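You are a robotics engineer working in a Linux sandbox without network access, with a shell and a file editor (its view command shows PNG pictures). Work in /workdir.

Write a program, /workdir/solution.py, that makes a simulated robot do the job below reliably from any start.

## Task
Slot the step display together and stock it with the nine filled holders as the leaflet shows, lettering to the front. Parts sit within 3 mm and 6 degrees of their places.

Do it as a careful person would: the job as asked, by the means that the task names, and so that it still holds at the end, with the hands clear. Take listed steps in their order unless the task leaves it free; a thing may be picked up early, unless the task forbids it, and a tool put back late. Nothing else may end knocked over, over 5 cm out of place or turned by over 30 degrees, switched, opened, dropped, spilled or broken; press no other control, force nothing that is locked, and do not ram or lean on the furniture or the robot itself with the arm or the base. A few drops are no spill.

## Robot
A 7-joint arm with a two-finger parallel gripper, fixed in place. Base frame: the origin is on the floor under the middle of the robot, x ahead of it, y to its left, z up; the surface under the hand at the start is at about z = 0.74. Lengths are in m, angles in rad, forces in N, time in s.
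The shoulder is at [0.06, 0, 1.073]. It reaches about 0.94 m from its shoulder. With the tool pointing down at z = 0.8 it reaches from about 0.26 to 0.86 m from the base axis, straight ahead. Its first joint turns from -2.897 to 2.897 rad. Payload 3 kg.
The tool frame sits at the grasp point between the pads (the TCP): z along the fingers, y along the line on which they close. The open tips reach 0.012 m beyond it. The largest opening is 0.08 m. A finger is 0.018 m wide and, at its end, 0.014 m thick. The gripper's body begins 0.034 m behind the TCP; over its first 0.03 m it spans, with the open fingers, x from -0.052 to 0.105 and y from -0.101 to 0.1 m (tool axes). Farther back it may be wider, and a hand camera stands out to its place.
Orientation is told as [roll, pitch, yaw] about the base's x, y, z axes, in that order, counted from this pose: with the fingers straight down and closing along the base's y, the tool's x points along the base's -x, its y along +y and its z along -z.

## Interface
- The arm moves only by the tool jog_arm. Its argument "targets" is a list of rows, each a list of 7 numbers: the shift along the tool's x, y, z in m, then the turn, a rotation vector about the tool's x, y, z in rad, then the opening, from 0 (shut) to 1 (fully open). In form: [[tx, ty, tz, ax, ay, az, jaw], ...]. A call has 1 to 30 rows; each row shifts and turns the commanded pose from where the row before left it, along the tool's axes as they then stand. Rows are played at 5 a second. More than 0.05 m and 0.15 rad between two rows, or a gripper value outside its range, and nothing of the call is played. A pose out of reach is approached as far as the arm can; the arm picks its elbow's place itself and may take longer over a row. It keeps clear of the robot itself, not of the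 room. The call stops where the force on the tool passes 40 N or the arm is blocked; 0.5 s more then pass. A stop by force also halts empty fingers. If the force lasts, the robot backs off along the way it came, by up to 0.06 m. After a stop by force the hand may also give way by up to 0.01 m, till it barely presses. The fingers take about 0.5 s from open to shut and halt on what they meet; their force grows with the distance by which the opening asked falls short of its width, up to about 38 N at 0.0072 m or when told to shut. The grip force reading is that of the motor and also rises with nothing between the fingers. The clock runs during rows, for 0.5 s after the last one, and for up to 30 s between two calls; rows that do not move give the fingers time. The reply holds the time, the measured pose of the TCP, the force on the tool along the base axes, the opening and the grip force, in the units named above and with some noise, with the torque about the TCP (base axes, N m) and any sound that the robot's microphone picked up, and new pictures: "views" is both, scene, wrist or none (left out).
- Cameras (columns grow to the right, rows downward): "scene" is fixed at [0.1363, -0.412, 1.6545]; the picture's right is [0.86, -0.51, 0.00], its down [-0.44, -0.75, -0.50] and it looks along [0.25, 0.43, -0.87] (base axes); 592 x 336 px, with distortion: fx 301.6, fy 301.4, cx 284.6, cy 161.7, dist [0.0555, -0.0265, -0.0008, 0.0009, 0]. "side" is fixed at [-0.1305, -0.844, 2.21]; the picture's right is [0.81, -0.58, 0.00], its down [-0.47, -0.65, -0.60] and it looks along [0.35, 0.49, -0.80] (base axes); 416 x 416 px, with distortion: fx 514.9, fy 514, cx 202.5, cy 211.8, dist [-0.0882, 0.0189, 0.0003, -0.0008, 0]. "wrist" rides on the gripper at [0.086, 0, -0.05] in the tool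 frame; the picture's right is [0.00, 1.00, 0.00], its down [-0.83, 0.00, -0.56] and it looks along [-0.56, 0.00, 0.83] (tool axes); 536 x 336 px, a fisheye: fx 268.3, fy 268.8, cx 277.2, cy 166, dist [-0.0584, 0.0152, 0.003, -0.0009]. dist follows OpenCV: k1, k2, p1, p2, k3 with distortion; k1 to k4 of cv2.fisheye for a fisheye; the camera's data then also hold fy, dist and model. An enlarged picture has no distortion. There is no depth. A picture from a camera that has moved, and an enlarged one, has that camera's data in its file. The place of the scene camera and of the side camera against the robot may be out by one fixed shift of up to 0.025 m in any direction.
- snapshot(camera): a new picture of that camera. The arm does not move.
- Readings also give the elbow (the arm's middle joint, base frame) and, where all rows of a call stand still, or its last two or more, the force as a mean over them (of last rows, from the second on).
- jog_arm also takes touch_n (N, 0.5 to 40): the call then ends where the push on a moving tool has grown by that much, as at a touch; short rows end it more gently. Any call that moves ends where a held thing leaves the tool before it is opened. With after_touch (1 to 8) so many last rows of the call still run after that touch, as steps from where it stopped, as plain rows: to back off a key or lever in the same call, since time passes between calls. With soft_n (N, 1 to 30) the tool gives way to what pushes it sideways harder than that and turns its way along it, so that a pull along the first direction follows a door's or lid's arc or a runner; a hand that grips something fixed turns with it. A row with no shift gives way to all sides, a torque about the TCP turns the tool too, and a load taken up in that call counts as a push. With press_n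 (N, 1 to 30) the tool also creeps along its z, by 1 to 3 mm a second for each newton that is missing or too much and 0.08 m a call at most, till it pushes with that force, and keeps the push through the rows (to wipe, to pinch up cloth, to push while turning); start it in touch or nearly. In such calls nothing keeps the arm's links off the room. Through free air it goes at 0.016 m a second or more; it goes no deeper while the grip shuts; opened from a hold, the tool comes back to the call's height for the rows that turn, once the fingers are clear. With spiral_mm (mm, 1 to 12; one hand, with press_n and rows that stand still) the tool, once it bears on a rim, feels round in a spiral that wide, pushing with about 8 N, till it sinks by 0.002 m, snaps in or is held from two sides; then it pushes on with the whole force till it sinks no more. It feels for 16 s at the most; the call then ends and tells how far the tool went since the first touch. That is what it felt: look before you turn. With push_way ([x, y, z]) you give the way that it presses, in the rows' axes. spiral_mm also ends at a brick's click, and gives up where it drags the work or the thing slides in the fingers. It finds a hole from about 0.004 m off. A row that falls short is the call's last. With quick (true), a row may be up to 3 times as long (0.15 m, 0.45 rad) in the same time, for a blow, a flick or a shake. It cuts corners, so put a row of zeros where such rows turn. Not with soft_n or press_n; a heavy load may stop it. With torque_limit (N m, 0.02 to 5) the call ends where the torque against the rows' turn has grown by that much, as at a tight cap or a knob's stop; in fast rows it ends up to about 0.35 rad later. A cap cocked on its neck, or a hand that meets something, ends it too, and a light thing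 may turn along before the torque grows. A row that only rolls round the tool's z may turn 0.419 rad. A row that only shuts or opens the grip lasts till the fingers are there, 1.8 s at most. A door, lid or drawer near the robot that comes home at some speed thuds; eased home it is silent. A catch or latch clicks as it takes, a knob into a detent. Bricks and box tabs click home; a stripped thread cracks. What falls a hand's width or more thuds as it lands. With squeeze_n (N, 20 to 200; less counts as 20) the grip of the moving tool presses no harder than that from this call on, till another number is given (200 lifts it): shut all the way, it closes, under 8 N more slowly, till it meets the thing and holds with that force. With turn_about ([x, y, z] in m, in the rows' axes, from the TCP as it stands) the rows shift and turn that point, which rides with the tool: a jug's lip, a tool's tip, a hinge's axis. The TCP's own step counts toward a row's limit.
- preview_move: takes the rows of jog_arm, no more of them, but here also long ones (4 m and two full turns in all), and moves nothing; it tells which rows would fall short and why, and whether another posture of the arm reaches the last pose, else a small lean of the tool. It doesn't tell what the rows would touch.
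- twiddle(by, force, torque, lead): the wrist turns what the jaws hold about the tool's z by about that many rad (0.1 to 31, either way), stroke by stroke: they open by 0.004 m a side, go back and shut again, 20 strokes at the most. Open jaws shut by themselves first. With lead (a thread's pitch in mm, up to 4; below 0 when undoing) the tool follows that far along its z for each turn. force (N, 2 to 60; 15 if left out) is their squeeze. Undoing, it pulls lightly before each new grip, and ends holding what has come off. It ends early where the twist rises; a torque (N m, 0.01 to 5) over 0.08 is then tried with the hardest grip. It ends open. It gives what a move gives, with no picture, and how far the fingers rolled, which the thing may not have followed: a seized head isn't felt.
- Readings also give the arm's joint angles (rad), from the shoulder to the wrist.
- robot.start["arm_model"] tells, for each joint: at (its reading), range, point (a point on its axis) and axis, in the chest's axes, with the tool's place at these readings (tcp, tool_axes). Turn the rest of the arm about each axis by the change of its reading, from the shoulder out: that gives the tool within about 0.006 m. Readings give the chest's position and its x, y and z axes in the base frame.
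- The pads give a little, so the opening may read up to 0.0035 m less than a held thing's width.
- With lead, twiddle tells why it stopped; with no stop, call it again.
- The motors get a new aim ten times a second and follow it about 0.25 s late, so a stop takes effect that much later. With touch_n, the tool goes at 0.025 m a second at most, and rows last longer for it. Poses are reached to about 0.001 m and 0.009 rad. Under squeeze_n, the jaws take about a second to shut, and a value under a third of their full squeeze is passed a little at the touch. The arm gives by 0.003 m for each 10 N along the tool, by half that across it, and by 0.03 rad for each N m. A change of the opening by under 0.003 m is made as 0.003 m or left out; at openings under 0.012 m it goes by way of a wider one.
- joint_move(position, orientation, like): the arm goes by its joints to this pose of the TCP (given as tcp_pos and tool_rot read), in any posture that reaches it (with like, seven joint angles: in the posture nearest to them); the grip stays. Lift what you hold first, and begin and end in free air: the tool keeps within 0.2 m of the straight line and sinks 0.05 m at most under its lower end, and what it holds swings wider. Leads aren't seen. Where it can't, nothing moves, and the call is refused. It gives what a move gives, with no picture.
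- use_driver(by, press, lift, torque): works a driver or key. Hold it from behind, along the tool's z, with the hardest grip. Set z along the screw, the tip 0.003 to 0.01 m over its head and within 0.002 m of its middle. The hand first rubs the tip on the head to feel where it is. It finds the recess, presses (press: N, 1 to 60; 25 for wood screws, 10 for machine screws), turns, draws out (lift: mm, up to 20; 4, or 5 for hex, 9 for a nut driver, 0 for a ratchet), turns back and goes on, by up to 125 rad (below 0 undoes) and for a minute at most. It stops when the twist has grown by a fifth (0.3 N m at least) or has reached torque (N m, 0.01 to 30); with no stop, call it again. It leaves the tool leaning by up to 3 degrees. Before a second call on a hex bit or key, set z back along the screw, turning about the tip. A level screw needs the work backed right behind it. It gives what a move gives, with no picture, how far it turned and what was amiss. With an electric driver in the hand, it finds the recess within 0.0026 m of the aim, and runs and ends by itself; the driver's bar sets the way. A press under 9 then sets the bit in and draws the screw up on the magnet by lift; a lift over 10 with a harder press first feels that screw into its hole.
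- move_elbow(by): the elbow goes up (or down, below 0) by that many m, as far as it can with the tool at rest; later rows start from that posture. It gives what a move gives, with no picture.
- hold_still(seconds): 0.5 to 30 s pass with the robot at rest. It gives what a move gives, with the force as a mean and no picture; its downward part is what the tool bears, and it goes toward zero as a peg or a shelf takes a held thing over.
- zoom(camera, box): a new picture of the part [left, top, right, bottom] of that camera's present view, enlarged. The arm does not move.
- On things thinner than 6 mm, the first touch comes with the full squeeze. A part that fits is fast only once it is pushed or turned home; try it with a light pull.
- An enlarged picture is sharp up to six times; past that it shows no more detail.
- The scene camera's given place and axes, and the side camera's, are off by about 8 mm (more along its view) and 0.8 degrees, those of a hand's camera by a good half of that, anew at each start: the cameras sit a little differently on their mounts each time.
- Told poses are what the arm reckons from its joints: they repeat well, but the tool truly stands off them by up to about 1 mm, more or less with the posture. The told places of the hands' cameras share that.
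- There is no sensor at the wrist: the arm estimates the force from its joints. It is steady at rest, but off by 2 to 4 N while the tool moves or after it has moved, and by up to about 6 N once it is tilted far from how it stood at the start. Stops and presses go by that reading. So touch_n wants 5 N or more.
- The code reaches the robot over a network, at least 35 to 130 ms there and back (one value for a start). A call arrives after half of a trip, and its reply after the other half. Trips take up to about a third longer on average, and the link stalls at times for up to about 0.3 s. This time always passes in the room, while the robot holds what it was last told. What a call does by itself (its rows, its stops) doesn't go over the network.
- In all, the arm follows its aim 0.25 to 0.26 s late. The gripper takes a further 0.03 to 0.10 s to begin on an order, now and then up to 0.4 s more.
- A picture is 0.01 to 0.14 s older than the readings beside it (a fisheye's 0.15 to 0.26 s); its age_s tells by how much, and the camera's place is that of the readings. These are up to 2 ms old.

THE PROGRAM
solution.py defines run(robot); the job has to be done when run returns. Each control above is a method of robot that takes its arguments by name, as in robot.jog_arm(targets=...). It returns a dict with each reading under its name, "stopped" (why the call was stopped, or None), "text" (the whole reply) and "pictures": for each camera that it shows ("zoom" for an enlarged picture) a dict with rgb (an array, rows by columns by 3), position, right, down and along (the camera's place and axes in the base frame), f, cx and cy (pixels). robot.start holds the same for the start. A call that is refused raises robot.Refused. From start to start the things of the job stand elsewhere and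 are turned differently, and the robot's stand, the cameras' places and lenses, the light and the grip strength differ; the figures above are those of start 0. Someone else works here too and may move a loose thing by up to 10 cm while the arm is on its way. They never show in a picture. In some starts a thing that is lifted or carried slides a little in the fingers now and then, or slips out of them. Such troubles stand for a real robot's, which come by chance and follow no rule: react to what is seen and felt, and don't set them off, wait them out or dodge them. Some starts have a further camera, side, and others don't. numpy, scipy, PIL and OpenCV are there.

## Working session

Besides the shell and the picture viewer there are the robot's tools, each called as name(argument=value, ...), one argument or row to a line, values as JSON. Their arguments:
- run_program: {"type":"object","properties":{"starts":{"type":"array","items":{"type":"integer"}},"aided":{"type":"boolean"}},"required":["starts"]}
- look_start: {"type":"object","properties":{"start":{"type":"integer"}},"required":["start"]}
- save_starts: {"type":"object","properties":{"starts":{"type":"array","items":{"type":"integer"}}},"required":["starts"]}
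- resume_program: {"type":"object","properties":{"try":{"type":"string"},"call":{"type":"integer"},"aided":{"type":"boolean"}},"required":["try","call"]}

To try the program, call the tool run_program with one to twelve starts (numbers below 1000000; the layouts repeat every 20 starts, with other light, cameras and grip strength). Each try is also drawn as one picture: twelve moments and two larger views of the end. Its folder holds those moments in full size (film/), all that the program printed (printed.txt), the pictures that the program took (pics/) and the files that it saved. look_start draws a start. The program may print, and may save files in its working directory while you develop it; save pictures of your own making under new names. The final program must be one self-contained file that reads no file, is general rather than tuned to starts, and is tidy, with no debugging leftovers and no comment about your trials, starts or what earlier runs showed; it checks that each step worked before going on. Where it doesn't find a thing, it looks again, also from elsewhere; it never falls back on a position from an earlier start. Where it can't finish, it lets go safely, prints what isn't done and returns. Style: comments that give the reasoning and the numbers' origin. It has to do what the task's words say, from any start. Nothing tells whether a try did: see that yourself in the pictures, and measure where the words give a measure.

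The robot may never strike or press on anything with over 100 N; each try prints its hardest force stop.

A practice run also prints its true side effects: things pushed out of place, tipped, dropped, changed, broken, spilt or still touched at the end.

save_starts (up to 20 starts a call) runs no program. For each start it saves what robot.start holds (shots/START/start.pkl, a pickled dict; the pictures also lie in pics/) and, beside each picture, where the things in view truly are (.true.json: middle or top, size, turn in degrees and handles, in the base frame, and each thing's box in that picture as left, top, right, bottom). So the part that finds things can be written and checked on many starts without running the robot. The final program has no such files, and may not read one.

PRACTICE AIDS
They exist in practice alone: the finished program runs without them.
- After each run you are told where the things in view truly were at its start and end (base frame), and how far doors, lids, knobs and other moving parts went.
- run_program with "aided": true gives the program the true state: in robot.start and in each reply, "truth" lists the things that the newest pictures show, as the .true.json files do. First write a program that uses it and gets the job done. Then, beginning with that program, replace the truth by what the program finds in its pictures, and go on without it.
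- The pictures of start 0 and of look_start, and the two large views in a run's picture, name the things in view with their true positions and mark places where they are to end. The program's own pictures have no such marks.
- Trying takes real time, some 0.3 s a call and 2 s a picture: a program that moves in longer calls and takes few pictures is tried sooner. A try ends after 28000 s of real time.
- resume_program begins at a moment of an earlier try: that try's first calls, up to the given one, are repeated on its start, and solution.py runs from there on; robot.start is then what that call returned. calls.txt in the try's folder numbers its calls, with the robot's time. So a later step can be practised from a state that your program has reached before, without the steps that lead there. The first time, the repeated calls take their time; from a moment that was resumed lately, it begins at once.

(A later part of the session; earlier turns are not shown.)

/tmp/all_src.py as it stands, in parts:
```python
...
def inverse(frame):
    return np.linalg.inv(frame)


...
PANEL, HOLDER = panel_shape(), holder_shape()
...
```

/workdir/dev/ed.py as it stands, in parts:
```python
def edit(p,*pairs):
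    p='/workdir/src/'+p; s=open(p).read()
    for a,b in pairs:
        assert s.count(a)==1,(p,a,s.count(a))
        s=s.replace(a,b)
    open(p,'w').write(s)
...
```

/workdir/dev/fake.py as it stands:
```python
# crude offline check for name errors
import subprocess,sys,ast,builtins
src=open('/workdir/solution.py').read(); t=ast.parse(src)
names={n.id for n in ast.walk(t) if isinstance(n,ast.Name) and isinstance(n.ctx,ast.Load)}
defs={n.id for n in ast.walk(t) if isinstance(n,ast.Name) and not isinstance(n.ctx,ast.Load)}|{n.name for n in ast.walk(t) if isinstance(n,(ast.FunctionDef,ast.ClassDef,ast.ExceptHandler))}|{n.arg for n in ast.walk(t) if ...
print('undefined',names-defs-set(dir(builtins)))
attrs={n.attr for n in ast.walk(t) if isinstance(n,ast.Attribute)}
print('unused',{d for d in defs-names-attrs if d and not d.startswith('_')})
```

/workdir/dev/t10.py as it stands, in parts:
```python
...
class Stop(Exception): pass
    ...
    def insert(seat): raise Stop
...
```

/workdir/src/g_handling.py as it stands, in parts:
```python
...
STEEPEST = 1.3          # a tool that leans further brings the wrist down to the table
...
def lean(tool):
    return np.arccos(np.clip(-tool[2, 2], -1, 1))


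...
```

```bash
cd /workdir && diff -r src src_v8; cat dev/final.sh; cat src/g_handling.py
```

```text
diff -r src/g_handling.py src_v8/g_handling.py
74,76c74
<     # A panel that is held flat may be let go with the finger tips standing out beneath it.
<     fall = 11 if shape is PANEL and abs(lie[2, 1]) > 0.99 else 0.5
<     if lean(tool) < STEEPEST and underside(tool, width)[:, 2].min() > -fall:
---
>     if lean(tool) < STEEPEST and underside(tool, width)[:, 2].min() > -0.5:
#!/bin/bash
cd /workdir; cat src/*.py | grep -v '  #D$' > solution.py; python3 -m py_compile solution.py; python3 dev/fake.py
# ---------------------------------------------------------------- handling

QUARTER = np.pi / 2
# The fingers open by this much more than they grip; by less where room is tight.
SPARE, TIGHT = 12.0, 5.0
STEEPEST = 1.3          # a tool that leans further brings the wrist down to the table
HANDY = 0.9             # a tool that leans further over one slot meets the panel in the other
# Rails travel this far to the left. One that slips then lands with an end standing out
# from the other rails and the base, where the fingers get round it, 10 short of the shelves.
RAIL_ASIDE = 48.0


class Handling:
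    """How a kind of part is gripped and put in.

    grasps are tool poses in its frame and width is what the fingers close
    on. It goes in by depth, aimed within the tolerance, and at each of the
    offsets in turn where it doesn't go.
    """

    def __init__(self, grasps, width, depth, tolerance, offsets):
        self.grasps, self.width = grasps, width
        self.depth, self.tolerance, self.offsets = depth, tolerance, offsets


ACROSS = [(0, y) for y in (0, 0, 0.3, -0.3, 0, 0.55, -0.55, 0.2, -0.2, 0.8, -0.8, 1.1, -1.1)]
AROUND = [(0, 0)] * 2 + [(size * x, size * y) for size in (0.7, 1.4)
                         for x, y in ((0, 1), (0, -1), (1, 0), (-1, 0))]
# A panel is taken by its tall step and a rail by its top edge, with the camera
# looking along them; a shelf by the ribs either side of its middle pocket, the
# tips 1 over the pockets' floors; a holder by its header. Slots have 0.35 of
# play a side and pockets 1, and the tolerances keep a part's ends within that.
HANDLING = {
    PANEL: Handling([tool_pose((56, 0, 72), 0, pitch) for pitch in (0.15, 0.3, 0.0, 0.45)], 6, 8,
                    (0.4, 0.13, 1.0, 0.005, 0.005, 0.0016), ACROSS),
    RAIL: Handling([tool_pose((0, -side * 25, z), side * QUARTER, 0.25) for z in (-9, 3) for side in (1, -1)], 4, 26,
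                   (0.3, 0.3, 1.0, 0.005, 0.006, 0.003), ACROSS),
    SHELF: Handling([tool_pose((0, 0, 8.5), 0)], 63, 8.5,
                    (0.35, 0.15, 1.0, 0.005, 0.008, 0.003), ACROSS),
    HOLDER: Handling([tool_pose((HEADER_X, 0, 112.5), side * QUARTER) for side in (1, -1)], 1, POCKET_DEPTH,
                     (0.3, 0.3, 1.0, 0.008, 0.008, 0.007), AROUND),
}
# Where a fallen part can be gripped: a point, the axis to close along and the width there.
HOLDS = {
    PANEL: [((56, 0, 74), 0, 56), ((56, 0, 84), 0, 56), ((20, 0, 25), 2, 66), ((-56, 0, 15.2), 2, 46.5),
            *(((x, 0, z), 1, 6) for x, z in ((56, 76), (0, 48), (74, 30), (0, 2), (-74, 15)))],
    RAIL: [((0, y, z), axis, width) for y in (0, 30, -30, 72, -72, 95, -95)
           for z, axis, width in ((-13, 0, 4), (-13, 2, 26), (-3, 0, 4))],
    SHELF: [((0, y, -4.5), 0, 54) for y in (0, 45, -45, 90, -90)] + [((x, 29, -4.5), 2, 9) for x in (-17, 17, -31, 31)],
    HOLDER: [((0, 0, 55), 0, 33), ((HEADER_X, 0, 97), 0, 1), ((0, 0, 55), 1, 51), ((7, 0, 55), 1, 51),
             *(((x, y, 37), 2, HOLDER_BODY) for x, y in ((-5, 0), (0, 15), (0, -15)))],
}
# The ways in which a part is put down: upright, or else so that it can be stood up next.
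ON_SIDE, ON_FACE = [(QUARTER, 0, 0), (-QUARTER, 0, 0)], [(0, QUARTER, 0), (0, -QUARTER, 0)]
LIES = {shape: [pose(turn=turn) for turn in [(0, 0, 0), *turns]] for shape, turns in
        ((PANEL, ON_SIDE), (RAIL, ON_FACE), (SHELF, ON_SIDE), (HOLDER, ON_SIDE + ON_FACE))}


def lean(tool):
    return np.arccos(np.clip(-tool[2, 2], -1, 1))


def underside(tool, width, spare=SPARE):
    """Points of the hand, shut on a width and opened. All but the fingers keep 6 in hand."""
    hand = np.vstack([hand_outline(width), hand_outline(width + spare)])
    return transform(tool, hand) - np.outer(hand[:, 2] <= -34, (0, 0, 6))


def rested(shape, lie, grip, width):
    """A held part's pose over the origin when let go in a lie, or None if the hand is in the way."""
    frame = lie @ pose(-shape.middle)
    frame = raised(frame, -transform(frame, shape.corners)[:, 2].min())
    tool = frame @ inverse(grip)
    # A panel that is held flat may be let go with the finger tips standing out beneath it.
    fall = 11 if shape is PANEL and abs(lie[2, 1]) > 0.99 else 0.5
    if lean(tool) < STEEPEST and underside(tool, width)[:, 2].min() > -fall:
        return frame
    return None


def ways_down(shape, grip, width):
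    """The poses in which a held part can be let go, best first, each with whether it then topples.

    A plate that is held on edge, and can't be stood up, is let go leaning so
    that it falls flat. A panel doesn't stay standing when the pads leave its
    edges. Leant towards the hand, it comes to lie on its other face, which
    is what is needed if even a handy hold doesn't bring it to its slot.
    """
    if shape is PANEL and width > 10:
        tipped, flat = pose(turn=(0.25 * np.sign(grip[2, 1]), 0, 0)), LIES[shape][1:]
        lies = [tipped, *flat] if lean(inverse(grip)) < HANDY else [*flat, tipped]
    else:
        tipped = max((tool_pose((0, 0, 0), 0, 0, roll) @ pose(-grip[:3, 3]) @ grip for roll in (0.4, -0.4)),
                     key=lambda lie: lie[2, 2])
        lies = LIES[shape] + [tipped] * (width < 10)
    return [(frame, lie is tipped) for lie in lies if (frame := rested(shape, lie, grip, width)) is not None]


class Handler(Bench):
    """Taking parts, seeing how they are held, and putting them down."""

    def __init__(self, robot):
        super().__init__(robot)
        self.width = 0.0        # of the held part, between the pads
        self.retry = 0          # setbacks since a part last went home

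    def grasps(self, part, place, others):
        """The usual ways to take a part and bring it to a place, easiest first."""
        handling = HANDLING[part.shape]

        def effort(grasp):
            return max(strain(raised(frame @ grasp, lift)) for frame in (part.pose, place) for lift in (0, 60))

        return [grasp for grasp in sorted(handling.grasps, key=effort)
                if lean(tool := part.pose @ grasp) < 1 and abs(tool[2, 1]) < 0.6 and effort(grasp) < 1
                and underside(tool, handling.width)[:, 2].min() > self.floor + 0.8
                and all(hand_fits(tool, handling.width + spare, others, 1.5) for spare in (0, SPARE))
                and (part.shape is not RAIL or hand_fits(place @ grasp, handling.width + SPARE, others, 1.5))]

    def pick(self, part, grasp, width, spare=SPARE):
        arm, name = self.arm, part.shape.name
        clear = np.clip(part.corners[:, 2].max() - (part.pose @ grasp)[2, 3], -8, 30) + 20
        above = backed_off(part.pose @ grasp, clear + 10)
        self.travel(above)
        arm.set_opening(width + spare)
        self.lower(above)
        picture = arm.look(part.corners)
        found = locate(part, [picture], self.parts, (6, 6, 0, 0, 0, 0.08), RESTING)
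        note(" pick", found.support, difference(part.pose, found.pose) * U)  #D
        mistaken = (part.shape is HOLDER and part.tilt < 0.5
                    and read_holder(found, [picture], self.without(part))[0] != part.colour)
        if found.support < GLIMPSED + 0.04 or mistaken:
            self.lose(part)
            raise Setback(f"the {name} isn't where it was seen")
        part.pose = found.pose
        arm.align(backed_off(part.pose @ grasp, clear), (0.8, 0.5, 1, 0.01, 0.01, 0.007))
        goal = backed_off(arm.tool, (part.pose @ grasp - arm.tool)[2, 3])
        # The tips may end just over something hard, so the last steps are short.
        arm.go(*(backed_off(goal, height) for height in (3.6, 2.4, 1.2, 0)), step=4, touch_n=TOUCH_N)
        note(" down", difference(arm.tool, part.pose @ grasp) * U, arm.reply["force"])  #D
        if (arm.tool - part.pose @ grasp)[2, 3] > 2:
            self.lose(part)
            raise Setback(f"the fingers don't get round the {name}")
        self.held, self.grip, self.width = part, inverse(arm.tool) @ part.pose, width
        arm.set_opening(0)
        note(" shut", arm.gap, arm.reply["finger_force"], arm.reply["force"])  #D
        if not self.holding():
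            self.lose(self.let_go())
            raise Setback(f"the fingers have missed the {name}")

    def lift(self):
        """Lift the held part clear of the racks, and a rail from among the others also aside."""
        arm, others = self.arm, self.without(self.held)
        goal = raised(arm.tool, RACK_HEIGHT + 12)
        aside = pose(RAIL_ASIDE * self.mat[:3, 1]) @ goal
        load = inverse(self.mat) @ arm.tool @ self.grip
        if (self.held.shape is RAIL and abs(load[1, 1]) > 0.999 and abs(load[1, 3]) < 20 and load[2, 3] < 30
                and hand_fits(aside, self.width, others, 2)
                and Relief(others, self.floor, 4).gaps(transform(aside @ self.grip, RAIL.outline)).min() > 0):
            goal = aside
        arm.go(raised(arm.tool, 6), goal, step=14)

    def holding(self):
        """Shut on nothing, the fingers read 0; on the thinnest thing, the very top of a header, 0.3."""
        return self.held is not None and self.arm.opening == 0 and self.arm.gap > 0.05

    def measure_grip(self, picture):
        """See where the held part is: it may have slid or swung between the pads. Tells whether it shows."""
        shape, tool, others = self.held.shape, picture.tool, self.without(self.held)
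        doubt = 2.7 if shape is RAIL else 1.0       # a rail is seen edge-on

        def fit(start):
            part = refine(Part(shape, start), [picture], others, tool, start, (0.5, 0.5, 0.5, 0.005, 0.006, 0.004))
            # A slide needs better proof than none; a swing or a slide towards the palm still better.
            change = difference(tool, part.pose @ inverse(self.grip))
            part.support -= (doubt * min(0.015 * norm(change[[0, 2]]), 0.03) + min(2 * abs(change[4]), 0.04)
                             + 0.006 * doubt ** 2 * max(-change[2] - 1, 0))
            return part

        found = unmoved = fit(tool @ self.grip)
        searches = [(0, (30, 0, 30, 0, 0, 0))]
        # A panel that is held by its edges may also sit askew.
        searches += [(0, (3, 0, 3, 0.15, 0, 0.15))] * (shape is PANEL and self.width > 10)
        searches += [(swing, (12, 0, 12, 0, 0.08, 0)) for swing in sorted(np.linspace(-0.6, 0.6, 9), key=abs)]
        for swing, span in searches:
            if swing and found is unmoved and found.support > 0.65:
                break
            rough = locate(Part(shape, tool @ pose(turn=(0, swing, 0)) @ self.grip), [picture], others,
                           span, (20, 0.5, 20, *np.add(span[3:], (0.005, 0.005, 0.004))), tool)
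            # Along the line of sight one edge is easily taken for the next.
            sight = rough.middle - picture.pose[:3, 3]
            found = best([found, *(fit(pose(shift * sight / norm(sight)) @ rough.pose) for shift in range(-6, 7, 2))])
        note("  grip", found.support, difference(tool, found.pose @ inverse(self.grip)) * U, self.arm.gap, "MOVED" * bool((abs(difference(tool, found.pose @ inverse(self.grip)) * U) > [2, 2, 2, 20, 20, 20]).any()))  #D
        if found.support < SEEN - 0.03 * doubt:
            return False
        self.held.pose, self.grip = found.pose, inverse(tool) @ found.pose
        return True

    def load_picture(self, *points):
        if not self.holding():
            raise Setback(f"the {self.held.shape.name} has left the fingers")
        load = transform(self.arm.tool @ self.grip, self.held.shape.corners)
        return self.arm.look(np.vstack([load, *points]), margin=40 if points else 25)

    def look_at_load(self, *points):
        """A picture of the held part and the points; it updates the grip."""
        picture = self.load_picture(*points)
        if not self.measure_grip(picture):
            raise Setback(f"the {self.held.shape.name} isn't held as it should be")
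        return picture

    def let_go(self):
        """The fingers first open just enough for the part to settle between them."""
        arm, width = self.arm, max(self.arm.gap, self.width)
        if self.held.shape is SHELF:
            # The push comes off first, or the tips would spring down on the pockets' floors.
            arm.rise(1.2)
        for spare in (3, SPARE):
            arm.set_opening(width + spare)
        part, self.held = self.held, None
        part.pose = arm.tool @ self.grip
        return part

    def withdraw(self):
        self.arm.go(backed_off(self.arm.tool, 45), step=15)


class Hold:
    """A way to grip a fallen part, and the grip that it gives once the fingers have shut."""

    def __init__(self, part, tool, width, spare, grip):
        self.tool, self.width, self.spare, self.grip = tool, width, spare, grip
        self.via = [backed_off(tool, height) for height in (80, 0, 80)]
        # A rail that is taken flat, by its edges, is then levered up between the pads.
        self.levers = part.shape is RAIL and abs(grip[2, 0]) > 0.8
        upright = inverse(tool_pose((0, 0, -3), -np.sign(grip[0, 1]) * QUARTER))
        self.last = (upright, HANDLING[RAIL].width) if self.levers else (grip, width)
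        self.stands = rested(part.shape, np.eye(4), *self.last) is not None
        self.handy = self.stands and (part.shape is not PANEL or lean(inverse(grip)) < HANDY)
        # A rail's place along its length shows by its near end, unless that is behind the camera.
        self.blind = part.shape is RAIL and not self.levers and transform(grip, RAIL.corners)[:, 0].max() > MOUNT[0, 3]


class Rescuer(Handler):
    """Bringing fallen parts back to where they can be taken in the usual way."""

    def holds(self, part, others):
        """The ways to get the fingers round a part as it lies, the handiest first.

        Fingers that can't lean with the part close level, and so turn it
        level. After a setback the order is shuffled a little.
        """
        relief, random, found = Relief(others, self.floor, 2), np.random.default_rng(self.retry), []
        for (rank, (point, axis, width)), side in itertools.product(enumerate(HOLDS[part.shape]), (1, -1)):
            x, y, z = side * part.pose[:3, axis]
            if abs(z) > 0.72:
                continue
            frame, slope = pose(transform(part.pose, point), (0, 0, np.arctan2(-x, y))), np.arcsin(z)
            for turn, pitch in itertools.product([0, slope][:1 + (abs(z) > 0.02)], np.linspace(-1.2, 1.2, 17)):
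                tool = frame @ pose(turn=(slope - turn, 0, 0)) @ tool_pose((0, 0, 0), 0, pitch)
                spare = min(TIGHT + round(abs(turn) * (30 if width < 10 else 10)), FULL_OPENING - width)
                lift = max(0.8 - relief.gaps(underside(tool, width, spare)).min(), 0)
                tool = backed_off(tool, lift)
                # The pads' lowest corner has to get past the point.
                if lift > 12 * np.cos(pitch) + 9 * abs(np.sin(pitch)) - 0.5 or strain(raised(tool, 60)) > 0.9:
                    continue
                levelled = frame @ pose(turn=(-turn, 0, 0)) @ inverse(frame) @ part.pose
                hold = Hold(part, tool, width, spare, inverse(tool) @ levelled)
                effort = max(lean(tool), lean(inverse(hold.last[0]))) if hold.stands else lean(tool) + 2.5
                effort += (0.06 * rank + 2 * abs(turn) + 0.02 * lift + 0.3 * strain(tool)
                           + 0.4 * hold.blind + 0.5 * (not hold.handy))
                # A rail that is taken askew may snap flat between the pads.
                least = HANDLING[RAIL].width if part.shape is RAIL and turn else width
                found.append((effort + random.uniform(0, 0.7) * max(self.retry - 1, 0), least, hold))
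        for _, least, hold in sorted(found, key=lambda entry: entry[0]):
            if hand_fits(hold.tool, least, others, 0) and all(
                    hand_fits(backed_off(hold.tool, height), hold.width + hold.spare, [part, *others], 0.4)
                    for height in (0, 12, 30)):
                yield hold

    def blockers(self, part, movable):
        """The fewest parts that have to give way for the hand to get at a part, each with the room to leave free."""
        reliefs, options = {other: Relief([other], self.floor, 4) for other in movable}, []
        for hold in itertools.islice(self.holds(part, self.without(part, *movable)), 30):
            hand = underside(hold.tool, hold.width, hold.spare)
            room = Part(ELBOW_ROOM, pose(hold.tool[:3, 3], (0, 0, heading(self.mat))))
            if found := [(other, room) for other, relief in reliefs.items() if relief.gaps(hand).min() < 0]:
                options.append((2 * (not hold.stands) + len(found), found))
        return min(options, key=lambda option: option[0], default=(0, []))[1]

    def free_places(self, part, frame, grip, width, others, highest):
        """Poses on the mat, nearest first, where a part would rest firmly, with room for the hand."""
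        shape = part.shape
        exact, widened = Relief(others, self.floor), Relief(others, self.floor, 6)
        size = np.ptp(transform(frame, shape.corners), axis=0)
        # What lies or falls flat may bridge battens; something tall needs level ground all round.
        flat = size[2] < size[:2].min() / 4 or abs(frame[2, :3]).max() < 0.99
        needed, border = (0.01, 0) if flat else (1.0, 5)
        quadrant = np.array(list(itertools.product(*(np.linspace(min(5, side / 4), side / 2 + border, int(side / 8) + 2)
                                                     for side in size[:2]), [0])))
        sole = quadrant * np.array([(1, 1, 0), (1, -1, 0), (-1, 1, 0), (-1, -1, 0)])[:, None]
        places = []
        for yaw in heading(self.mat) + np.arange(12) * np.pi / 6:
            turn, spots = pose(turn=(0, 0, yaw)), self.mat_grid(9, 0).reshape(-1, 3)
            feet = spots[:, None, None] + transform(turn, sole)
            spots[:, 2] = -widened.gaps(feet).min(axis=(1, 2))
            borne = (exact.gaps(feet) + spots[:, 2, None, None] < 0.6).mean(axis=2).min(axis=1)
            spots = spots[(borne >= needed) & self.on_mat(feet, 8).all(axis=(1, 2)) & (spots[:, 2] < highest)]
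            hand = underside(turn @ frame @ inverse(grip), width)
            hand[:, 2] = np.maximum(hand[:, 2], 0.5)
            places += [pose(spot) @ turn @ frame for spot in spots[widened.gaps(spots[:, None] + hand).min(axis=1) > 0]]
        # Should it fall over again, it is better off in the open.
        roomy, start = Relief(others, self.floor, 30), part.corners

        def effort(place):
            corners = transform(place, shape.corners)
            crowded = roomy.gaps(transform(place, shape.outline[::8])).min() < -1
            return norm(corners - start).mean() + 2 * place[2, 3] + 100 * crowded - 60 * self.on_mat(corners, 40).all()

        return sorted(places, key=effort)

    def resting_place(self, part, grip, width, room, via=()):
        """Where to put a part down so that it can be taken on from there, or None."""
        shape, (highest, obstacles) = part.shape, room
        others = [*self.without(part), *obstacles]
        for frame, topples in ways_down(shape, grip, width):
            places = (Part(shape, place) for place in self.free_places(part, frame, grip, width, others, highest)
                      if strain(raised(place @ inverse(grip), 30)) < 0.3)
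            for there in itertools.islice(distinct(places, 45), 25):
                if there.tilt < 0.05:
                    usable = self.grasps(there, there.pose, others)
                else:
                    # Laying it back where it lay would gain nothing.
                    moved = norm(there.corners - part.corners).max() > 25
                    holds = itertools.islice(self.holds(there, others), 3)
                    usable = topples or moved and any(hold.handy for hold in holds)
                tool = there.pose @ inverse(grip)
                if usable and self.arm.reaches(*via, raised(tool, 80), tool):
                    return there.pose
        return None

    def lay_on_rack(self):
        """Lay the held rail flat on an empty rack, with its notched edge standing out by 10.

        If it can, it lies 25 off the middle, as for the usual grasp.
        Returns the frame of the rack's edge, x pointing outwards.
        """
        arm, others = self.arm, self.without(self.held)
        relief = Relief(others, self.floor, 6)
        racks = sorted((part for part in others if part.shape is RACKS[RAIL]),
                       key=lambda rack: norm(rack.middle - self.mat[:3, 3]))
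        for along, rack, side, face in itertools.product((-25, 0, 40, -40), racks, *[(np.eye(4), HALF_TURN)] * 2):
            edge = rack.pose @ side @ pose(rack.shape.corners[-1] * (1, 0, 1))
            shift = pose((0, along * np.sign(self.grip[0, 1]), 0))
            place = edge @ pose((10 - 26, 0, 2), (0, -QUARTER, 0)) @ face @ shift
            tool = place @ inverse(self.grip)
            if (lean(tool) < 1 and strain(raised(tool, 40)) < 0.9 and hand_fits(tool, 32, others, 0.5)
                    and relief.gaps(transform(place, RAIL.outline)).min() > -1.5
                    and arm.reaches(raised(tool, 40), tool)):
                self.carry(raised(tool, 10))
                self.lower(raised(tool, 10))
                arm.align(raised(tool, 10), (2, 0.4, 1, 0.01, 0.01, 0.006))
                arm.rise((tool - arm.tool)[2, 3], step=3, touch_n=TOUCH_N)
                note(" laid", along, transform(inverse(self.base.pose), tool[:3, 3]), difference(tool, arm.tool) * U)  #D
                return edge
        raise Setback("there is no free rack on which to stand the rail up")

    def lever_up(self, grip, width):
        """Stand up a rail that is held flat, and end with this grip on it, moved along to the rack's middle.

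        One finger tip, 7 from the rack, presses the rail's free edge down to
        2 under the rack's top. The rail rises by 53 degrees between the
        pads, which then shut on it while that tip closes in on the rack.
        They let it settle on the mat, and take it again 5 higher up.
        """
        arm, edge = self.arm, self.lay_on_rack()
        yaw, lying = heading(arm.tool), arm.tool @ self.grip

        def tip_at(out, up):
            return tool_pose(transform(edge, (out - arm.opening / 2, 0, up + 12)), yaw)

        arm.set_opening(30)
        arm.rise(14, step=7)
        arm.align(tip_at(7, 8), (2, 0.4, 1, 0.01, 0.01, 0.01))
        arm.rise((tip_at(7, -2) - arm.tool)[2, 3], step=1.5, touch_n=TOUCH_N)
        arm.glance()  #D
        for arm.opening, out in [*zip(np.linspace(26, 10, 5), np.linspace(7, 6.5, 5)), (0, 2.5)]:
            with contextlib.suppress(Slip):     # it is meant to slip round
                arm.go(tip_at(out, -2), rest=3 * (arm.opening == 0))
        arm.set_opening(width + 3)
        arm.rise(5, step=5)
        arm.set_opening(0)
        self.grip, self.width = grip @ pose((0, -difference(lying, arm.tool)[1], 0)), width
        arm.glance()  #D
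        note(" levered", arm.gap, arm.reply["force"])  #D
        self.lift()
        self.look_at_load()

    def put_down(self, room):
        """Put the held part on free ground or, failing that, on whatever is under it."""
        arm, part = self.arm, self.held
        seen = self.measure_grip(self.load_picture())
        place = self.resting_place(part, self.grip, self.width, room)
        if place is not None:
            self.carry(place @ inverse(self.grip))
            seen = self.measure_grip(self.load_picture()) or seen
        # The finger tips stop short of the ground; a part that doesn't show goes down by touch.
        depth = Relief(self.without(part), self.floor).gaps(underside(arm.tool, self.width)).min() - 0.5
        if place is not None and seen:
            goal = place @ inverse(self.grip)
            goal = at_height(goal, max(goal[2, 3] - 1, arm.tool[2, 3] - depth))
            if not arm.go(raised(goal, 8), step=5, touch_n=TOUCH_N):
                arm.align(raised(goal, 8), (2, 2, 2, 0.015, 0.015, 0.015))
            depth = (arm.tool - goal)[2, 3]
        arm.rise(-depth, step=3, touch_n=TOUCH_N)
        note(" set down", seen, None if place is None else difference(place, arm.tool @ self.grip) * U, arm.reply["force"])  #D
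        self.lose(self.let_go())
        self.withdraw()

    def take_up(self, part, hold):
        arm, steep = self.arm, np.sign(part.pose[2, 2])
        grasp = inverse(part.pose) @ hold.tool
        self.pick(part, grasp, hold.width, hold.spare)
        self.grip = self.grip @ grasp @ hold.grip
        arm.rise(14, step=7)
        if part.shape is RAIL and arm.gap < 10 < hold.width:
            # It has snapped flat between the pads, its higher edge to the palm.
            grips = [self.grip @ pose(RAIL.middle, turn) @ pose(-RAIL.middle) for turn in ON_FACE]
            self.grip, self.width = min(grips, key=lambda grip: steep * grip[2, 2]), HANDLING[RAIL].width
            self.look_at_load()
        elif hold.levers:
            self.lever_up(*hold.last)
```

```bash
cd /workdir && cat dev/t10.py && python3 - <<'E'
import sys
sys.path.insert(0,'dev')
from ed import edit
edit('g_handling.py',("""    # A panel that is held flat may be let go with the finger tips standing out beneath it.
    fall = 11 if shape is PANEL and abs(lie[2, 1]) > 0.99 else 0.5
""","""    # A panel that can only be laid flat may be let go with the finger tips standing out beneath it.
    fall = 11 if shape is PANEL and lean(inverse(grip)) > STEEPEST else 0.5
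"""))
E
dev/mk.sh dev/log.py; (OMP_NUM_THREADS=1 OPENBLAS_NUM_THREADS=1 timeout 550 dev/py t10.py "[6,11,36,41]" > /tmp/a.txt 2>&1 &  OMP_NUM_THREADS=1 OPENBLAS_NUM_THREADS=1 timeout 550 dev/py t10.py "[101,126,22,24]" > /tmp/b.txt 2>&1; wait); cat /tmp/a.txt /tmp/b.txt | cut -c1-400
```

```text
import time,sys
from t9 import *
from multiprocessing import Pool
import t9,data
data.note=lambda *a:None
class Stop(Exception): pass
RUNS={n:Run('036_start'+n) for n in ('31000','41001','41406','41711')}
RUNS['31516']=Run('036_start31516')
def state(R,seated):
    for k,P in enumerate(R.P):
        ps=P['parts']
        if sum(p[0]=='holder' for p in ps)==9 and sum(p[3] is not None for p in ps)==seated and any(p[0]=='battens' for p in ps): return job_at(R,k)
def trial(seed):
    rg=np.random.default_rng(seed); name=list(RUNS)[seed%5]; seated=int(seed//5%3>0); j=state(RUNS[name],seated)
    panels=sorted([p for p in j.loose if p.shape is PANEL],key=lambda p:-norm(p.middle-j.base.middle)); part=panels[0]
    others=j.without(part)
    for _ in range(200):
        spot=transform(j.base.pose,(rg.uniform(-40,90),rg.uniform(-60 if not seated else 20,280),0))
        p=pose(spot,(0,0,heading(j.base.pose)+rg.normal(0,.5)))@pose(turn=(rg.choice([-1,1])*QUARTER,0,0))@pose(-PANEL.middle)
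        p=raised(p,-Relief(others,j.floor).gaps(transform(p,PANEL.outline)).min())
        if p[2,3]<j.floor+22: break
    part.pose=p; moves=[]; t=time.process_time(); S={}
    def take_up(part,hold): S['h']=hold; j.grip,j.width=hold.last
    def insert(seat): raise Stop
    def put_down(room):
        place=j.resting_place(part,j.grip,j.width,room); moves.append(round(norm(transform(place,PANEL.corners)-part.corners).mean())); part.pose=place
        if .1<part.tilt<.5:
            moves[-1]='flip'; a=np.sign(place[2,1]); q=place@pose((0,0,-8),(a*(QUARTER-.25),0,0))@pose((0,0,8))
            part.pose=raised(q,-Relief(others,j.floor).gaps(transform(q,PANEL.outline)).min()); moves.append((np.round(transform(inverse(j.base.pose),part.middle)).tolist()))
    j.take_up,j.insert,j.put_down=take_up,insert,put_down; j.blockers=lambda *a:[]
    res='loop'
    try:
        for _ in range(5):
            if not j.rescue(part): res='none%d'%len(list(j.holds(part,others))); break
    except Stop: res='in'
    print(seed,res,moves,round(time.process_time()-t),flush=True)
    return res,len(moves),round(time.process_time()-t),seed,seated,int(p[2,1]),moves
if __name__=='__main__':
    import collections
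    with Pool(2) as P: out=P.map(trial,eval(sys.argv[1]),1)
    print(collections.Counter((o[0][:4],o[1]) for o in out)); print('cpu',np.percentile([o[2] for o in out],[50,90,100]))
11 in [61, 'flip', [-82.0, 216.0, 9.0]] 19
36 in [50, 'flip', [-82.0, 216.0, 9.0]] 18
6 in [33, 102, 45, 'flip', [-39.0, 181.0, 9.0]] 41
41 in [93, 'flip', [-39.0, 181.0, 9.0]] 18
Counter({('in', 3): 3, ('in', 5): 1})
cpu [18.5 34.4 41. ]
101 in [74, 'flip', [-114.0, 292.0, 9.0]] 17
22 in [113] 15
126 in [32, 45, 45, 'flip', [-100.0, 234.0, 9.0]] 38
24 in [69] 13
Counter({('in', 1): 2, ('in', 3): 1, ('in', 5): 1})
cpu [16.  31.7 38. ]
```

```bash
cd /workdir && cp -r src src_v9 && dev/final.sh; wc solution.py; awk 'length>120' solution.py | wc -l; grep -n "note(\|#D\|open(\|truth\|pickle\|glance" solution.py; sed -n 1,420p solution.py
```

```text
undefined set()
unused {'run'}
  2047  13022 106053 solution.py
0
867:        self.wide = self.glance()
977:    def glance(self):
1172:                found = find_mat([self.arm.glance()])
"""Slot the step display together and stock it, as its leaflet shows."""
import contextlib
import copy
import functools
import itertools

import cv2
import numpy as np
from scipy.ndimage import gaussian_filter1d, maximum_filter
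from scipy.optimize import least_squares
from scipy.sparse import csr_matrix
from scipy.sparse.csgraph import dijkstra
from scipy.spatial.transform import Rotation

# ------------------------------------------------------------------ poses
# Lengths are in mm and angles in rad; a pose is a 4 x 4 matrix.


def pose(shift=(0, 0, 0), turn=(0, 0, 0)):
    result = np.eye(4)
    result[:3, :3] = Rotation.from_rotvec(turn).as_matrix()
    result[:3, 3] = shift
    return result


def inverse(frame):
    return np.linalg.inv(frame)


def transform(frame, points):
    return np.asarray(points, float) @ frame[:3, :3].T + frame[:3, 3]


def difference(first, second):
    """Shift and turn that lead from first to second, in the axes of first."""
    step = inverse(first) @ second
    return np.r_[step[:3, 3], Rotation.from_matrix(step[:3, :3]).as_rotvec()]


def nudged(frame, step):
    return frame @ pose(step[:3], step[3:])


def raised(frame, height):
    return pose((0, 0, height)) @ frame


def at_height(frame, z):
    return raised(frame, z - frame[2, 3])


def heading(frame):
    return np.arctan2(-frame[0, 1], frame[1, 1])


def norm(vector):
    return np.linalg.norm(vector, axis=-1)


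FINGERS_DOWN = np.diag([-1.0, 1.0, -1.0, 1.0])


def tool_pose(position, yaw, pitch=0.0, roll=0.0):
    """At yaw 0 the camera is on the -x side; a positive pitch lifts it."""
    turn = Rotation.from_euler("xyz", [roll, pitch, yaw]).as_rotvec()
    return pose(position, turn) @ FINGERS_DOWN


# ------------------------------------------------------------------- parts
# The kit's sizes, measured in calibrated pictures. In each part's own frame
# z is up and x points to the back of the finished display.

MAT_Z = 746.0           # the table at about 740 plus the mat; the base refines it
MAT_SIZE = (330.0, 790.0)
BASE_THICKNESS = 12.0
PANEL_Y = 93.0          # slots, rail notches and shelf slots, from the middle
STEP_X = (-56.0, 0.0, 56.0)
STEP_Z = (30.0, 58.0, 86.0)
NOTCH_X = -19.0         # a rail's notch, from the middle of its step
POCKET_Y = (-58.0, 0.0, 58.0)
POCKET_DEPTH = 4.5
SHELF_THICKNESS = 9.0
HEADER_X = 16.0         # the plane of a holder's header card
HOLDER_BODY, HOLDER_HEIGHT = 74.0, 116.0
CHAMFER = 0.9
RACK_HEIGHT = 8.0


def box(x, y, z):
    return np.array([sorted(x), sorted(y), sorted(z)], float).T


def corners_of(block):
    return np.array(list(itertools.product(*block.T)))


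def around(middle, width):
    return middle - width / 2, middle + width / 2


def carve(blocks, holes):
    """The boxes that are left of the blocks once the holes are cut."""
    for hole in holes:
        pieces = []
        for block in blocks:
            if (hole[0] >= block[1]).any() or (hole[1] <= block[0]).any():
                pieces.append(block)
                continue
            rest = block.copy()
            for axis, side in itertools.product(range(3), range(2)):
                if rest[0, axis] < hole[side, axis] < rest[1, axis]:
                    pieces.append(rest.copy())
                    pieces[-1][1 - side, axis] = rest[side, axis] = hole[side, axis]
        blocks = pieces
    return blocks


def box_edges(block, spacing):
    """Points along each edge of a box, clear of its corners, and their axis."""
    for axis in range(3):
        length = block[1, axis] - block[0, axis]
        if length < 3:
            continue
        others = [other for other in range(3) if other != axis]
        along = np.linspace(block[0, axis] + 1.4, block[1, axis] - 1.4,
                            max(int(length / spacing), 3))
        for corner in set(itertools.product(*block[:, others].T)):
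            points = np.empty((len(along), 3))
            points[:, axis], points[:, others] = along, corner
            yield points, axis


def outline(boxes):
    """Points about 6 apart on the edges of boxes, for tests of clearance."""
    edges = [points for block in boxes for points, _ in box_edges(block, 6.0) if len(points) > 3]
    return np.vstack([*map(corners_of, boxes), *edges])


def inside(points, boxes, margin=0.0):
    points = points[..., None, :]
    return ((points > boxes[:, 0] - margin) & (points < boxes[:, 1] + margin)).all(axis=-1).any(axis=-1)


class Shape:
    """A solid made of boxes, with points on the edges that a camera can see.

    outward points diagonally out of the solid at each such edge. A print is
    a flat box whose outline shows. chamfered(points, axis) picks the edges
    that show as two lines.
    """

    def __init__(self, name, boxes, symmetric, prints=(), chamfered=None, spacing=3.0):
        self.name, self.boxes, self.symmetric = name, np.array(boxes), symmetric
        self.corners = corners_of(np.array([self.boxes[:, 0].min(axis=0), self.boxes[:, 1].max(axis=0)]))
        self.middle, self.outline = self.corners.mean(axis=0), outline(self.boxes)
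        found = []
        for points, axis in (edge for block in boxes for edge in box_edges(block, spacing)):
            diagonals = np.insert([[1, 1], [1, -1], [-1, 1], [-1, -1]], axis, 0, axis=1)
            filled = inside(points[:, None] + 0.02 * diagonals, self.boxes)
            # An inner corner belongs to two boxes, so each gives half of its points.
            hollow = points[filled.sum(axis=1) == 3][::2]
            found.append((hollow, axis, 0 * hollow))
            convex = filled.sum(axis=1) == 1
            points, outward = points[convex], -diagonals[filled[convex].argmax(axis=1)]
            if len(points) and chamfered and chamfered(points[0], axis):
                found += [(points - CHAMFER * outward * side, axis, outward)
                          for side in np.delete(np.eye(3), axis, axis=0)]
            else:
                found.append((points, axis, outward))
        found += [(points, axis, 0 * points)
                  for block in prints for points, axis in box_edges(block, spacing)]
        self.points = np.vstack([points for points, _, _ in found])
        self.tangents = np.vstack([0 * points + np.eye(3)[axis] for points, axis, _ in found])
        self.outward = np.vstack([outward for _, _, outward in found])


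def joined(placed):
    """One shape from several, each given with its offset."""
    whole = copy.copy(placed[0][0])
    for name, share in (("boxes", 1), ("points", 1), ("corners", 1), ("tangents", 0), ("outward", 0)):
        setattr(whole, name, np.concatenate([getattr(shape, name) + share * offset for shape, offset in placed]))
    return whole


def end_slots(length, z):
    return [box(around(0, length), around(y, 6.7), z) for y in (-PANEL_Y, PANEL_Y)]


def panel_shape():
    ply = around(0, 6)
    steps = list(zip(STEP_X, STEP_Z))
    blocks = [box(around(x, 56), ply, (0, z)) for x, z in steps]
    notches = [box(around(x + NOTCH_X, 4.7), ply, (z - 13, z)) for x, z in steps]
    tabs = [box(around(x, 20), ply, (z, z + 8.5)) for x, z in steps]
    tabs.append(box(around(0, 140), ply, (-8, 0)))
    # Tabs and notches have lead-ins; the steps' own corners are square.
    return Shape("side panel", carve(blocks, notches) + tabs, False, spacing=2.0,
                 chamfered=lambda point, axis: axis == 1 and abs(point[0]) not in (28, 84))


def holder_shape():
    width = around(0, 51)
    sleeve = carve([box((-16.5, 16.5), width, (0, HOLDER_BODY))],
                   [box((-15.5, 15.5), width, (0.8, HOLDER_BODY - 0.8))])
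    header = box(around(HEADER_X, 1), width, (HOLDER_BODY, 100))
    shape = Shape("holder", sleeve + [header], False, prints=HOLDER_PRINTS, spacing=2.0)
    # The header ends in a scalloped crown: it hides things but has no straight edge.
    straight = shape.points[:, 2] != 100
    for name in ("points", "tangents", "outward"):
        setattr(shape, name, getattr(shape, name)[straight])
    crown = [box(around(HEADER_X, 1), around(0, span), (100, top))
             for span, top in ((46, 105), (33, 111), (13, HOLDER_HEIGHT))]
    shape.boxes = np.vstack([shape.boxes, crown, [box((-12, 12), (-21, 21), (1, 73))]])  # the bottle
    shape.corners[shape.corners[:, 2] > 0, 2] = HOLDER_HEIGHT
    shape.middle, shape.outline = shape.corners.mean(axis=0), outline(shape.boxes)
    return shape


# The coloured fields on a holder's top, front and header.
HOLDER_PRINTS = [box((-12.1, 12.1), (-22, 22), (74.1, 74.1)),
                 box((-16.55, -16.55), (-22, 22), (3, 71)),
                 box((15.45, 15.45), (-22, 22), (74.1, 105.4))]
HOLDER_BACK = [box((16.55, 16.55), (-24, 24), z) for z in ((0, HOLDER_BODY), (HOLDER_BODY, 100))]
RAIL_FACES = [box((-1.5, 1.5), (-90, 90), (0.1, 0.1))] + [box((x, x), (-90, 90), (-26, 0)) for x in (-2.1, 2.1)]
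# Origins: the middle of the top face, but a panel's shoulder and a holder's foot.
BASE = Shape("base", carve([box((-92, 92), (-112, 112), (-BASE_THICKNESS, 0))],
                           end_slots(140.7, (-9, 0))), True)
RAIL = Shape("rail", carve([box((-2, 2), (-104, 104), (-26, 0))], end_slots(4, (-26, -13))), True,
             chamfered=lambda point, axis: axis == 0 and abs(point[1]) < 104)
SHELF = Shape("shelf", carve([box((-27, 27), (-106, 106), (-SHELF_THICKNESS, 0))],
                             end_slots(20.7, (-SHELF_THICKNESS, 0))
                             + [box((-17.5, 17.5), around(y, 53), (-POCKET_DEPTH, 0))
                                for y in POCKET_Y]), True)
PANEL, HOLDER = panel_shape(), holder_shape()
# Panels and rails come standing between small blocks, shelves lying on battens.
RACKS = {PANEL: Shape("panel rack", [box(around(x, 16), around(y, 6), (0, RACK_HEIGHT))
                                     for x in (-52, 52) for y in (-6.3, 6.3)], True),
         RAIL: Shape("rail rack", [box(around(x, 6), around(y, 16), (0, RACK_HEIGHT))
                                   for x in (-5.3, 5.3) for y in (-52, 52)], True),
         SHELF: Shape("battens", [box((-18, 18), around(y, 8), (0, RACK_HEIGHT)) for y in (-29, 29)], True)}
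MAT = Shape("mat", [box(*(around(0, side) for side in MAT_SIZE), (-6, 0))], True)
# In the mat's frame: the leaflet leans back by 30 degrees somewhere behind the mat.
LEAFLET = Shape("leaflet", [box((187 + z / 2, 400), (-280, 280), (z, z + 10)) for z in range(0, 260, 10)], False)

# What the palm may sweep round a part that it takes.
ELBOW_ROOM = Shape("elbow room", [box((-110, 110), (-110, 110), (0, 20))], True)


class Part:
    def __init__(self, shape, where, support=0.0):
        self.shape, self.pose, self.support = shape, where, support
        self.colour = None
        self.seat = None    # its place in the base's frame, once it sits there

    @property
    def corners(self):
        return transform(self.pose, self.shape.corners)

    @property
    def middle(self):
        return self.corners.mean(axis=0)

    @property
    def tilt(self):
        return np.arccos(np.clip(self.pose[2, 2], -1, 1))


class Relief:
    """How high the parts, widened by a margin, reach over each spot of the table."""

    CELL, HALF = 2.0, 600

    def __init__(self, parts, floor, margin=0.0):
        heights = np.full((2 * self.HALF, 2 * self.HALF), floor, np.float32)
        blocks = [transform(part.pose, corners_of(block)) for part in parts for block in part.shape.boxes]
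        for corners in sorted(blocks, key=lambda corners: corners[:, 2].max()):
            cv2.fillConvexPoly(heights, cv2.convexHull(self.cells(corners)), corners[:, 2].max())
        width = 2 * round(margin / self.CELL) + 1
        self.heights = cv2.dilate(heights, cv2.getStructuringElement(cv2.MORPH_ELLIPSE, (width, width)))

    def cells(self, points):
        return np.clip(points[..., :2] / self.CELL + self.HALF + 0.5, 0, 2 * self.HALF - 1).astype(np.int32)

    def gaps(self, points):
        """How far each point is above it."""
        cells = self.cells(points)
        return points[..., 2] - self.heights[cells[..., 1], cells[..., 0]]


# In the tool frame: the hand camera with its stalk, and the arm's last two links.
BEHIND_LENS = [box((-52, 105), (-25, 25), (-110, -34)), box((-60, 60), (-60, 60), (-220, -100)),
               box((-80, 80), (-80, 80), (-280, -150))]


def hand_boxes(gap):
    """Finger tips, finger roots and palm in the tool frame."""
    half = gap / 2
    fingers = [block for side in (-1, 1) for block in (
        box((-9, 9), (side * half, side * (half + 14)), (-9, 12)),
        box((-10, 10), (side * (half + 6), side * (half + 21)), (-20, -6)),
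        box((-11, 11), (side * (half + 10), side * (half + 28)), (-34, -20)))]
    return np.array(fingers + [box((-22, 22), (-101, 101), (-100, -34))])


# ---------------------------------------------------------------- pictures


class Picture:
    """A picture with its lens. error is the camera's true pose in its told one."""

    cast = 0.0      # what light and camera add to every tint

    def __init__(self, shot, error, tool=None, gap=0.0):
        self.rgb = np.ascontiguousarray(shot["rgb"])
        self.told = np.eye(4)
        axes = np.array([shot["right"], shot["down"], shot["along"]]).T
        self.told[:3, :3] = Rotation.from_matrix(axes).as_matrix()
        self.told[:3, 3] = 1000 * np.array(shot["position"])
        self.focal = np.array([shot["f"], shot.get("fy", shot["f"])])
        self.middle = np.array([shot["cx"], shot["cy"]])
        self.model, self.dist = shot.get("model"), shot.get("dist")
        self.error, self.tool, self.gap = error, tool, gap

    @property
    def pose(self):
        return self.told @ self.error

    @property
    def edge_noise(self):
        """The slope (levels per px) that grain alone rarely reaches."""
        green = self.rgb[::4, :, 1].astype(float)
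        return 1.0 + 0.9 * np.minimum(abs(green[:, 2:] - green[:, :-2]), 6).mean()

    def project(self, points, camera=None):
        local = transform(inverse(self.pose if camera is None else camera), points)
        flat = local[..., :2] / np.maximum(local[..., 2:], 1.0)
        if self.model == "fisheye":
            radius = np.maximum(norm(flat), 1e-9)[..., None]
            angle = np.arctan(radius)
            flat = flat / radius * angle * np.polyval([*self.dist[::-1], 1], angle ** 2)
        elif self.model:
            # The polynomial only holds inside the field of view.
            square = np.minimum(norm(flat) ** 2, 1.5)[..., None]
            flat = flat * (1 + self.dist[0] * square + self.dist[1] * square ** 2)
        return flat * self.focal + self.middle

    def contains(self, pixels, margin=3):
        size = np.array(self.rgb.shape[1::-1])
        return ((pixels >= margin) & (pixels <= size - 1 - margin)).all(axis=-1)

    def colours(self, pixels):
        """Interpolated colours at a table (rows x columns x 2) of pixels."""
        return cv2.remap(self.rgb.astype(np.float32), pixels.astype(np.float32), None,
                         cv2.INTER_LINEAR, borderMode=cv2.BORDER_REPLICATE)


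# ------------------------------------------------------------------ vision


def hidden(eye, points, frame, boxes):
    """Which points one of the boxes, given in that frame, hides from the eye."""
    back = inverse(frame)
    eye = transform(back, eye)
    rays = transform(back, points) - eye
    rays = np.where(abs(rays) < 1e-9, 1e-9, rays)[:, None]
    first, second = (boxes[:, 0] + 0.01 - eye) / rays, (boxes[:, 1] - 0.01 - eye) / rays
    enter, leave = np.minimum(first, second).max(axis=2), np.maximum(first, second).min(axis=2)
    return ((enter < leave) & (enter < 1) & (leave > 0)).any(axis=1)


def visible(picture, points, part, others):
    """Which points of a part show. What hides them is taken a little larger."""
    seen = picture.contains(picture.project(points))
    solids = [(other.pose, other.shape.boxes + [[-0.6], [0.6]]) for other in others if other is not part]
    for frame, boxes in [(part.pose, part.shape.boxes), (picture.tool, hand_boxes(picture.gap)), *solids]:
        seen[seen] = ~hidden(picture.pose[:3, 3], points[seen], frame, boxes)
    return seen


def visible_edges(picture, part, others):
    """A part's edge points in view, their normals in the picture, and px per mm."""
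    points = transform(part.pose, part.shape.points)
    # An edge seen only along a grazed face blurs into the one before it.
    to_eye = transform(inverse(part.pose), picture.pose[:3, 3]) - part.shape.points
    grazed = (to_eye * part.shape.outward).max(axis=1) < 0.07 * norm(to_eye) ** 2 / picture.focal[0]
    seen = visible(picture, points, part, others) & ~(grazed & part.shape.outward.any(axis=1))
    ahead = transform(part.pose, part.shape.points + 0.5 * part.shape.tangents)
    points, along = points[seen], picture.project(ahead[seen]) - picture.project(points[seen])
    scale = picture.focal[0] / transform(inverse(picture.pose), points)[:, 2]
    side_on = norm(along) > 0.12 * scale
    normals = along[:, ::-1] * (-1, 1) / np.maximum(norm(along), 1e-9)[:, None]
    return points[side_on], normals[side_on], scale[side_on]


def slopes(image):
    return [cv2.Sobel(image, cv2.CV_32F, *order, scale=1 / 8) for order in ((1, 0), (0, 1))]


def edge_field(picture, cell):
    """Edge directions as doubled angles, of length 1 where clear, cell px to a cell."""
    image = cv2.GaussianBlur(picture.rgb.astype(np.float32), None, max(0.35 * cell, 0.8))
    dx, dy = slopes(np.log(image + 25))
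    strength = (dx ** 2 + dy ** 2).sum(axis=2, keepdims=True)
    field = np.dstack([(dx ** 2 - dy ** 2).sum(axis=2), 2 * (dx * dy).sum(axis=2)])
    field /= strength + 12 * np.median(strength) + 1e-7
    return cv2.GaussianBlur(field, None, 0.4 * cell)


def likely_poses(part, pictures, others, pivot, span, count=3):
    """The best poses on a grid of shifts and turns (up to span) about the pivot."""
    radius = norm(part.corners - pivot[:3, 3]).max() * 0.7
    reach = np.array(span) * ([1] * 3 + [radius] * 3)
    # About 5000 poses, but no finer than the refinement's own reach.
    step = max((np.prod(2 * reach[reach > 0]) / 5000) ** (1 / (reach > 0).sum()), 0.8)
    axes = [np.linspace(-end, end, 2 * int(np.ceil(mm / step)) + 1) for end, mm in zip(span, reach)]
    grid = np.stack(np.meshgrid(*axes, indexing="ij"), axis=-1)
    steps = grid.reshape(-1, 6)
    turns = Rotation.from_rotvec(steps[:, 3:]).as_matrix().transpose(0, 2, 1)
    score = np.zeros(len(steps))
    for picture in pictures:
```

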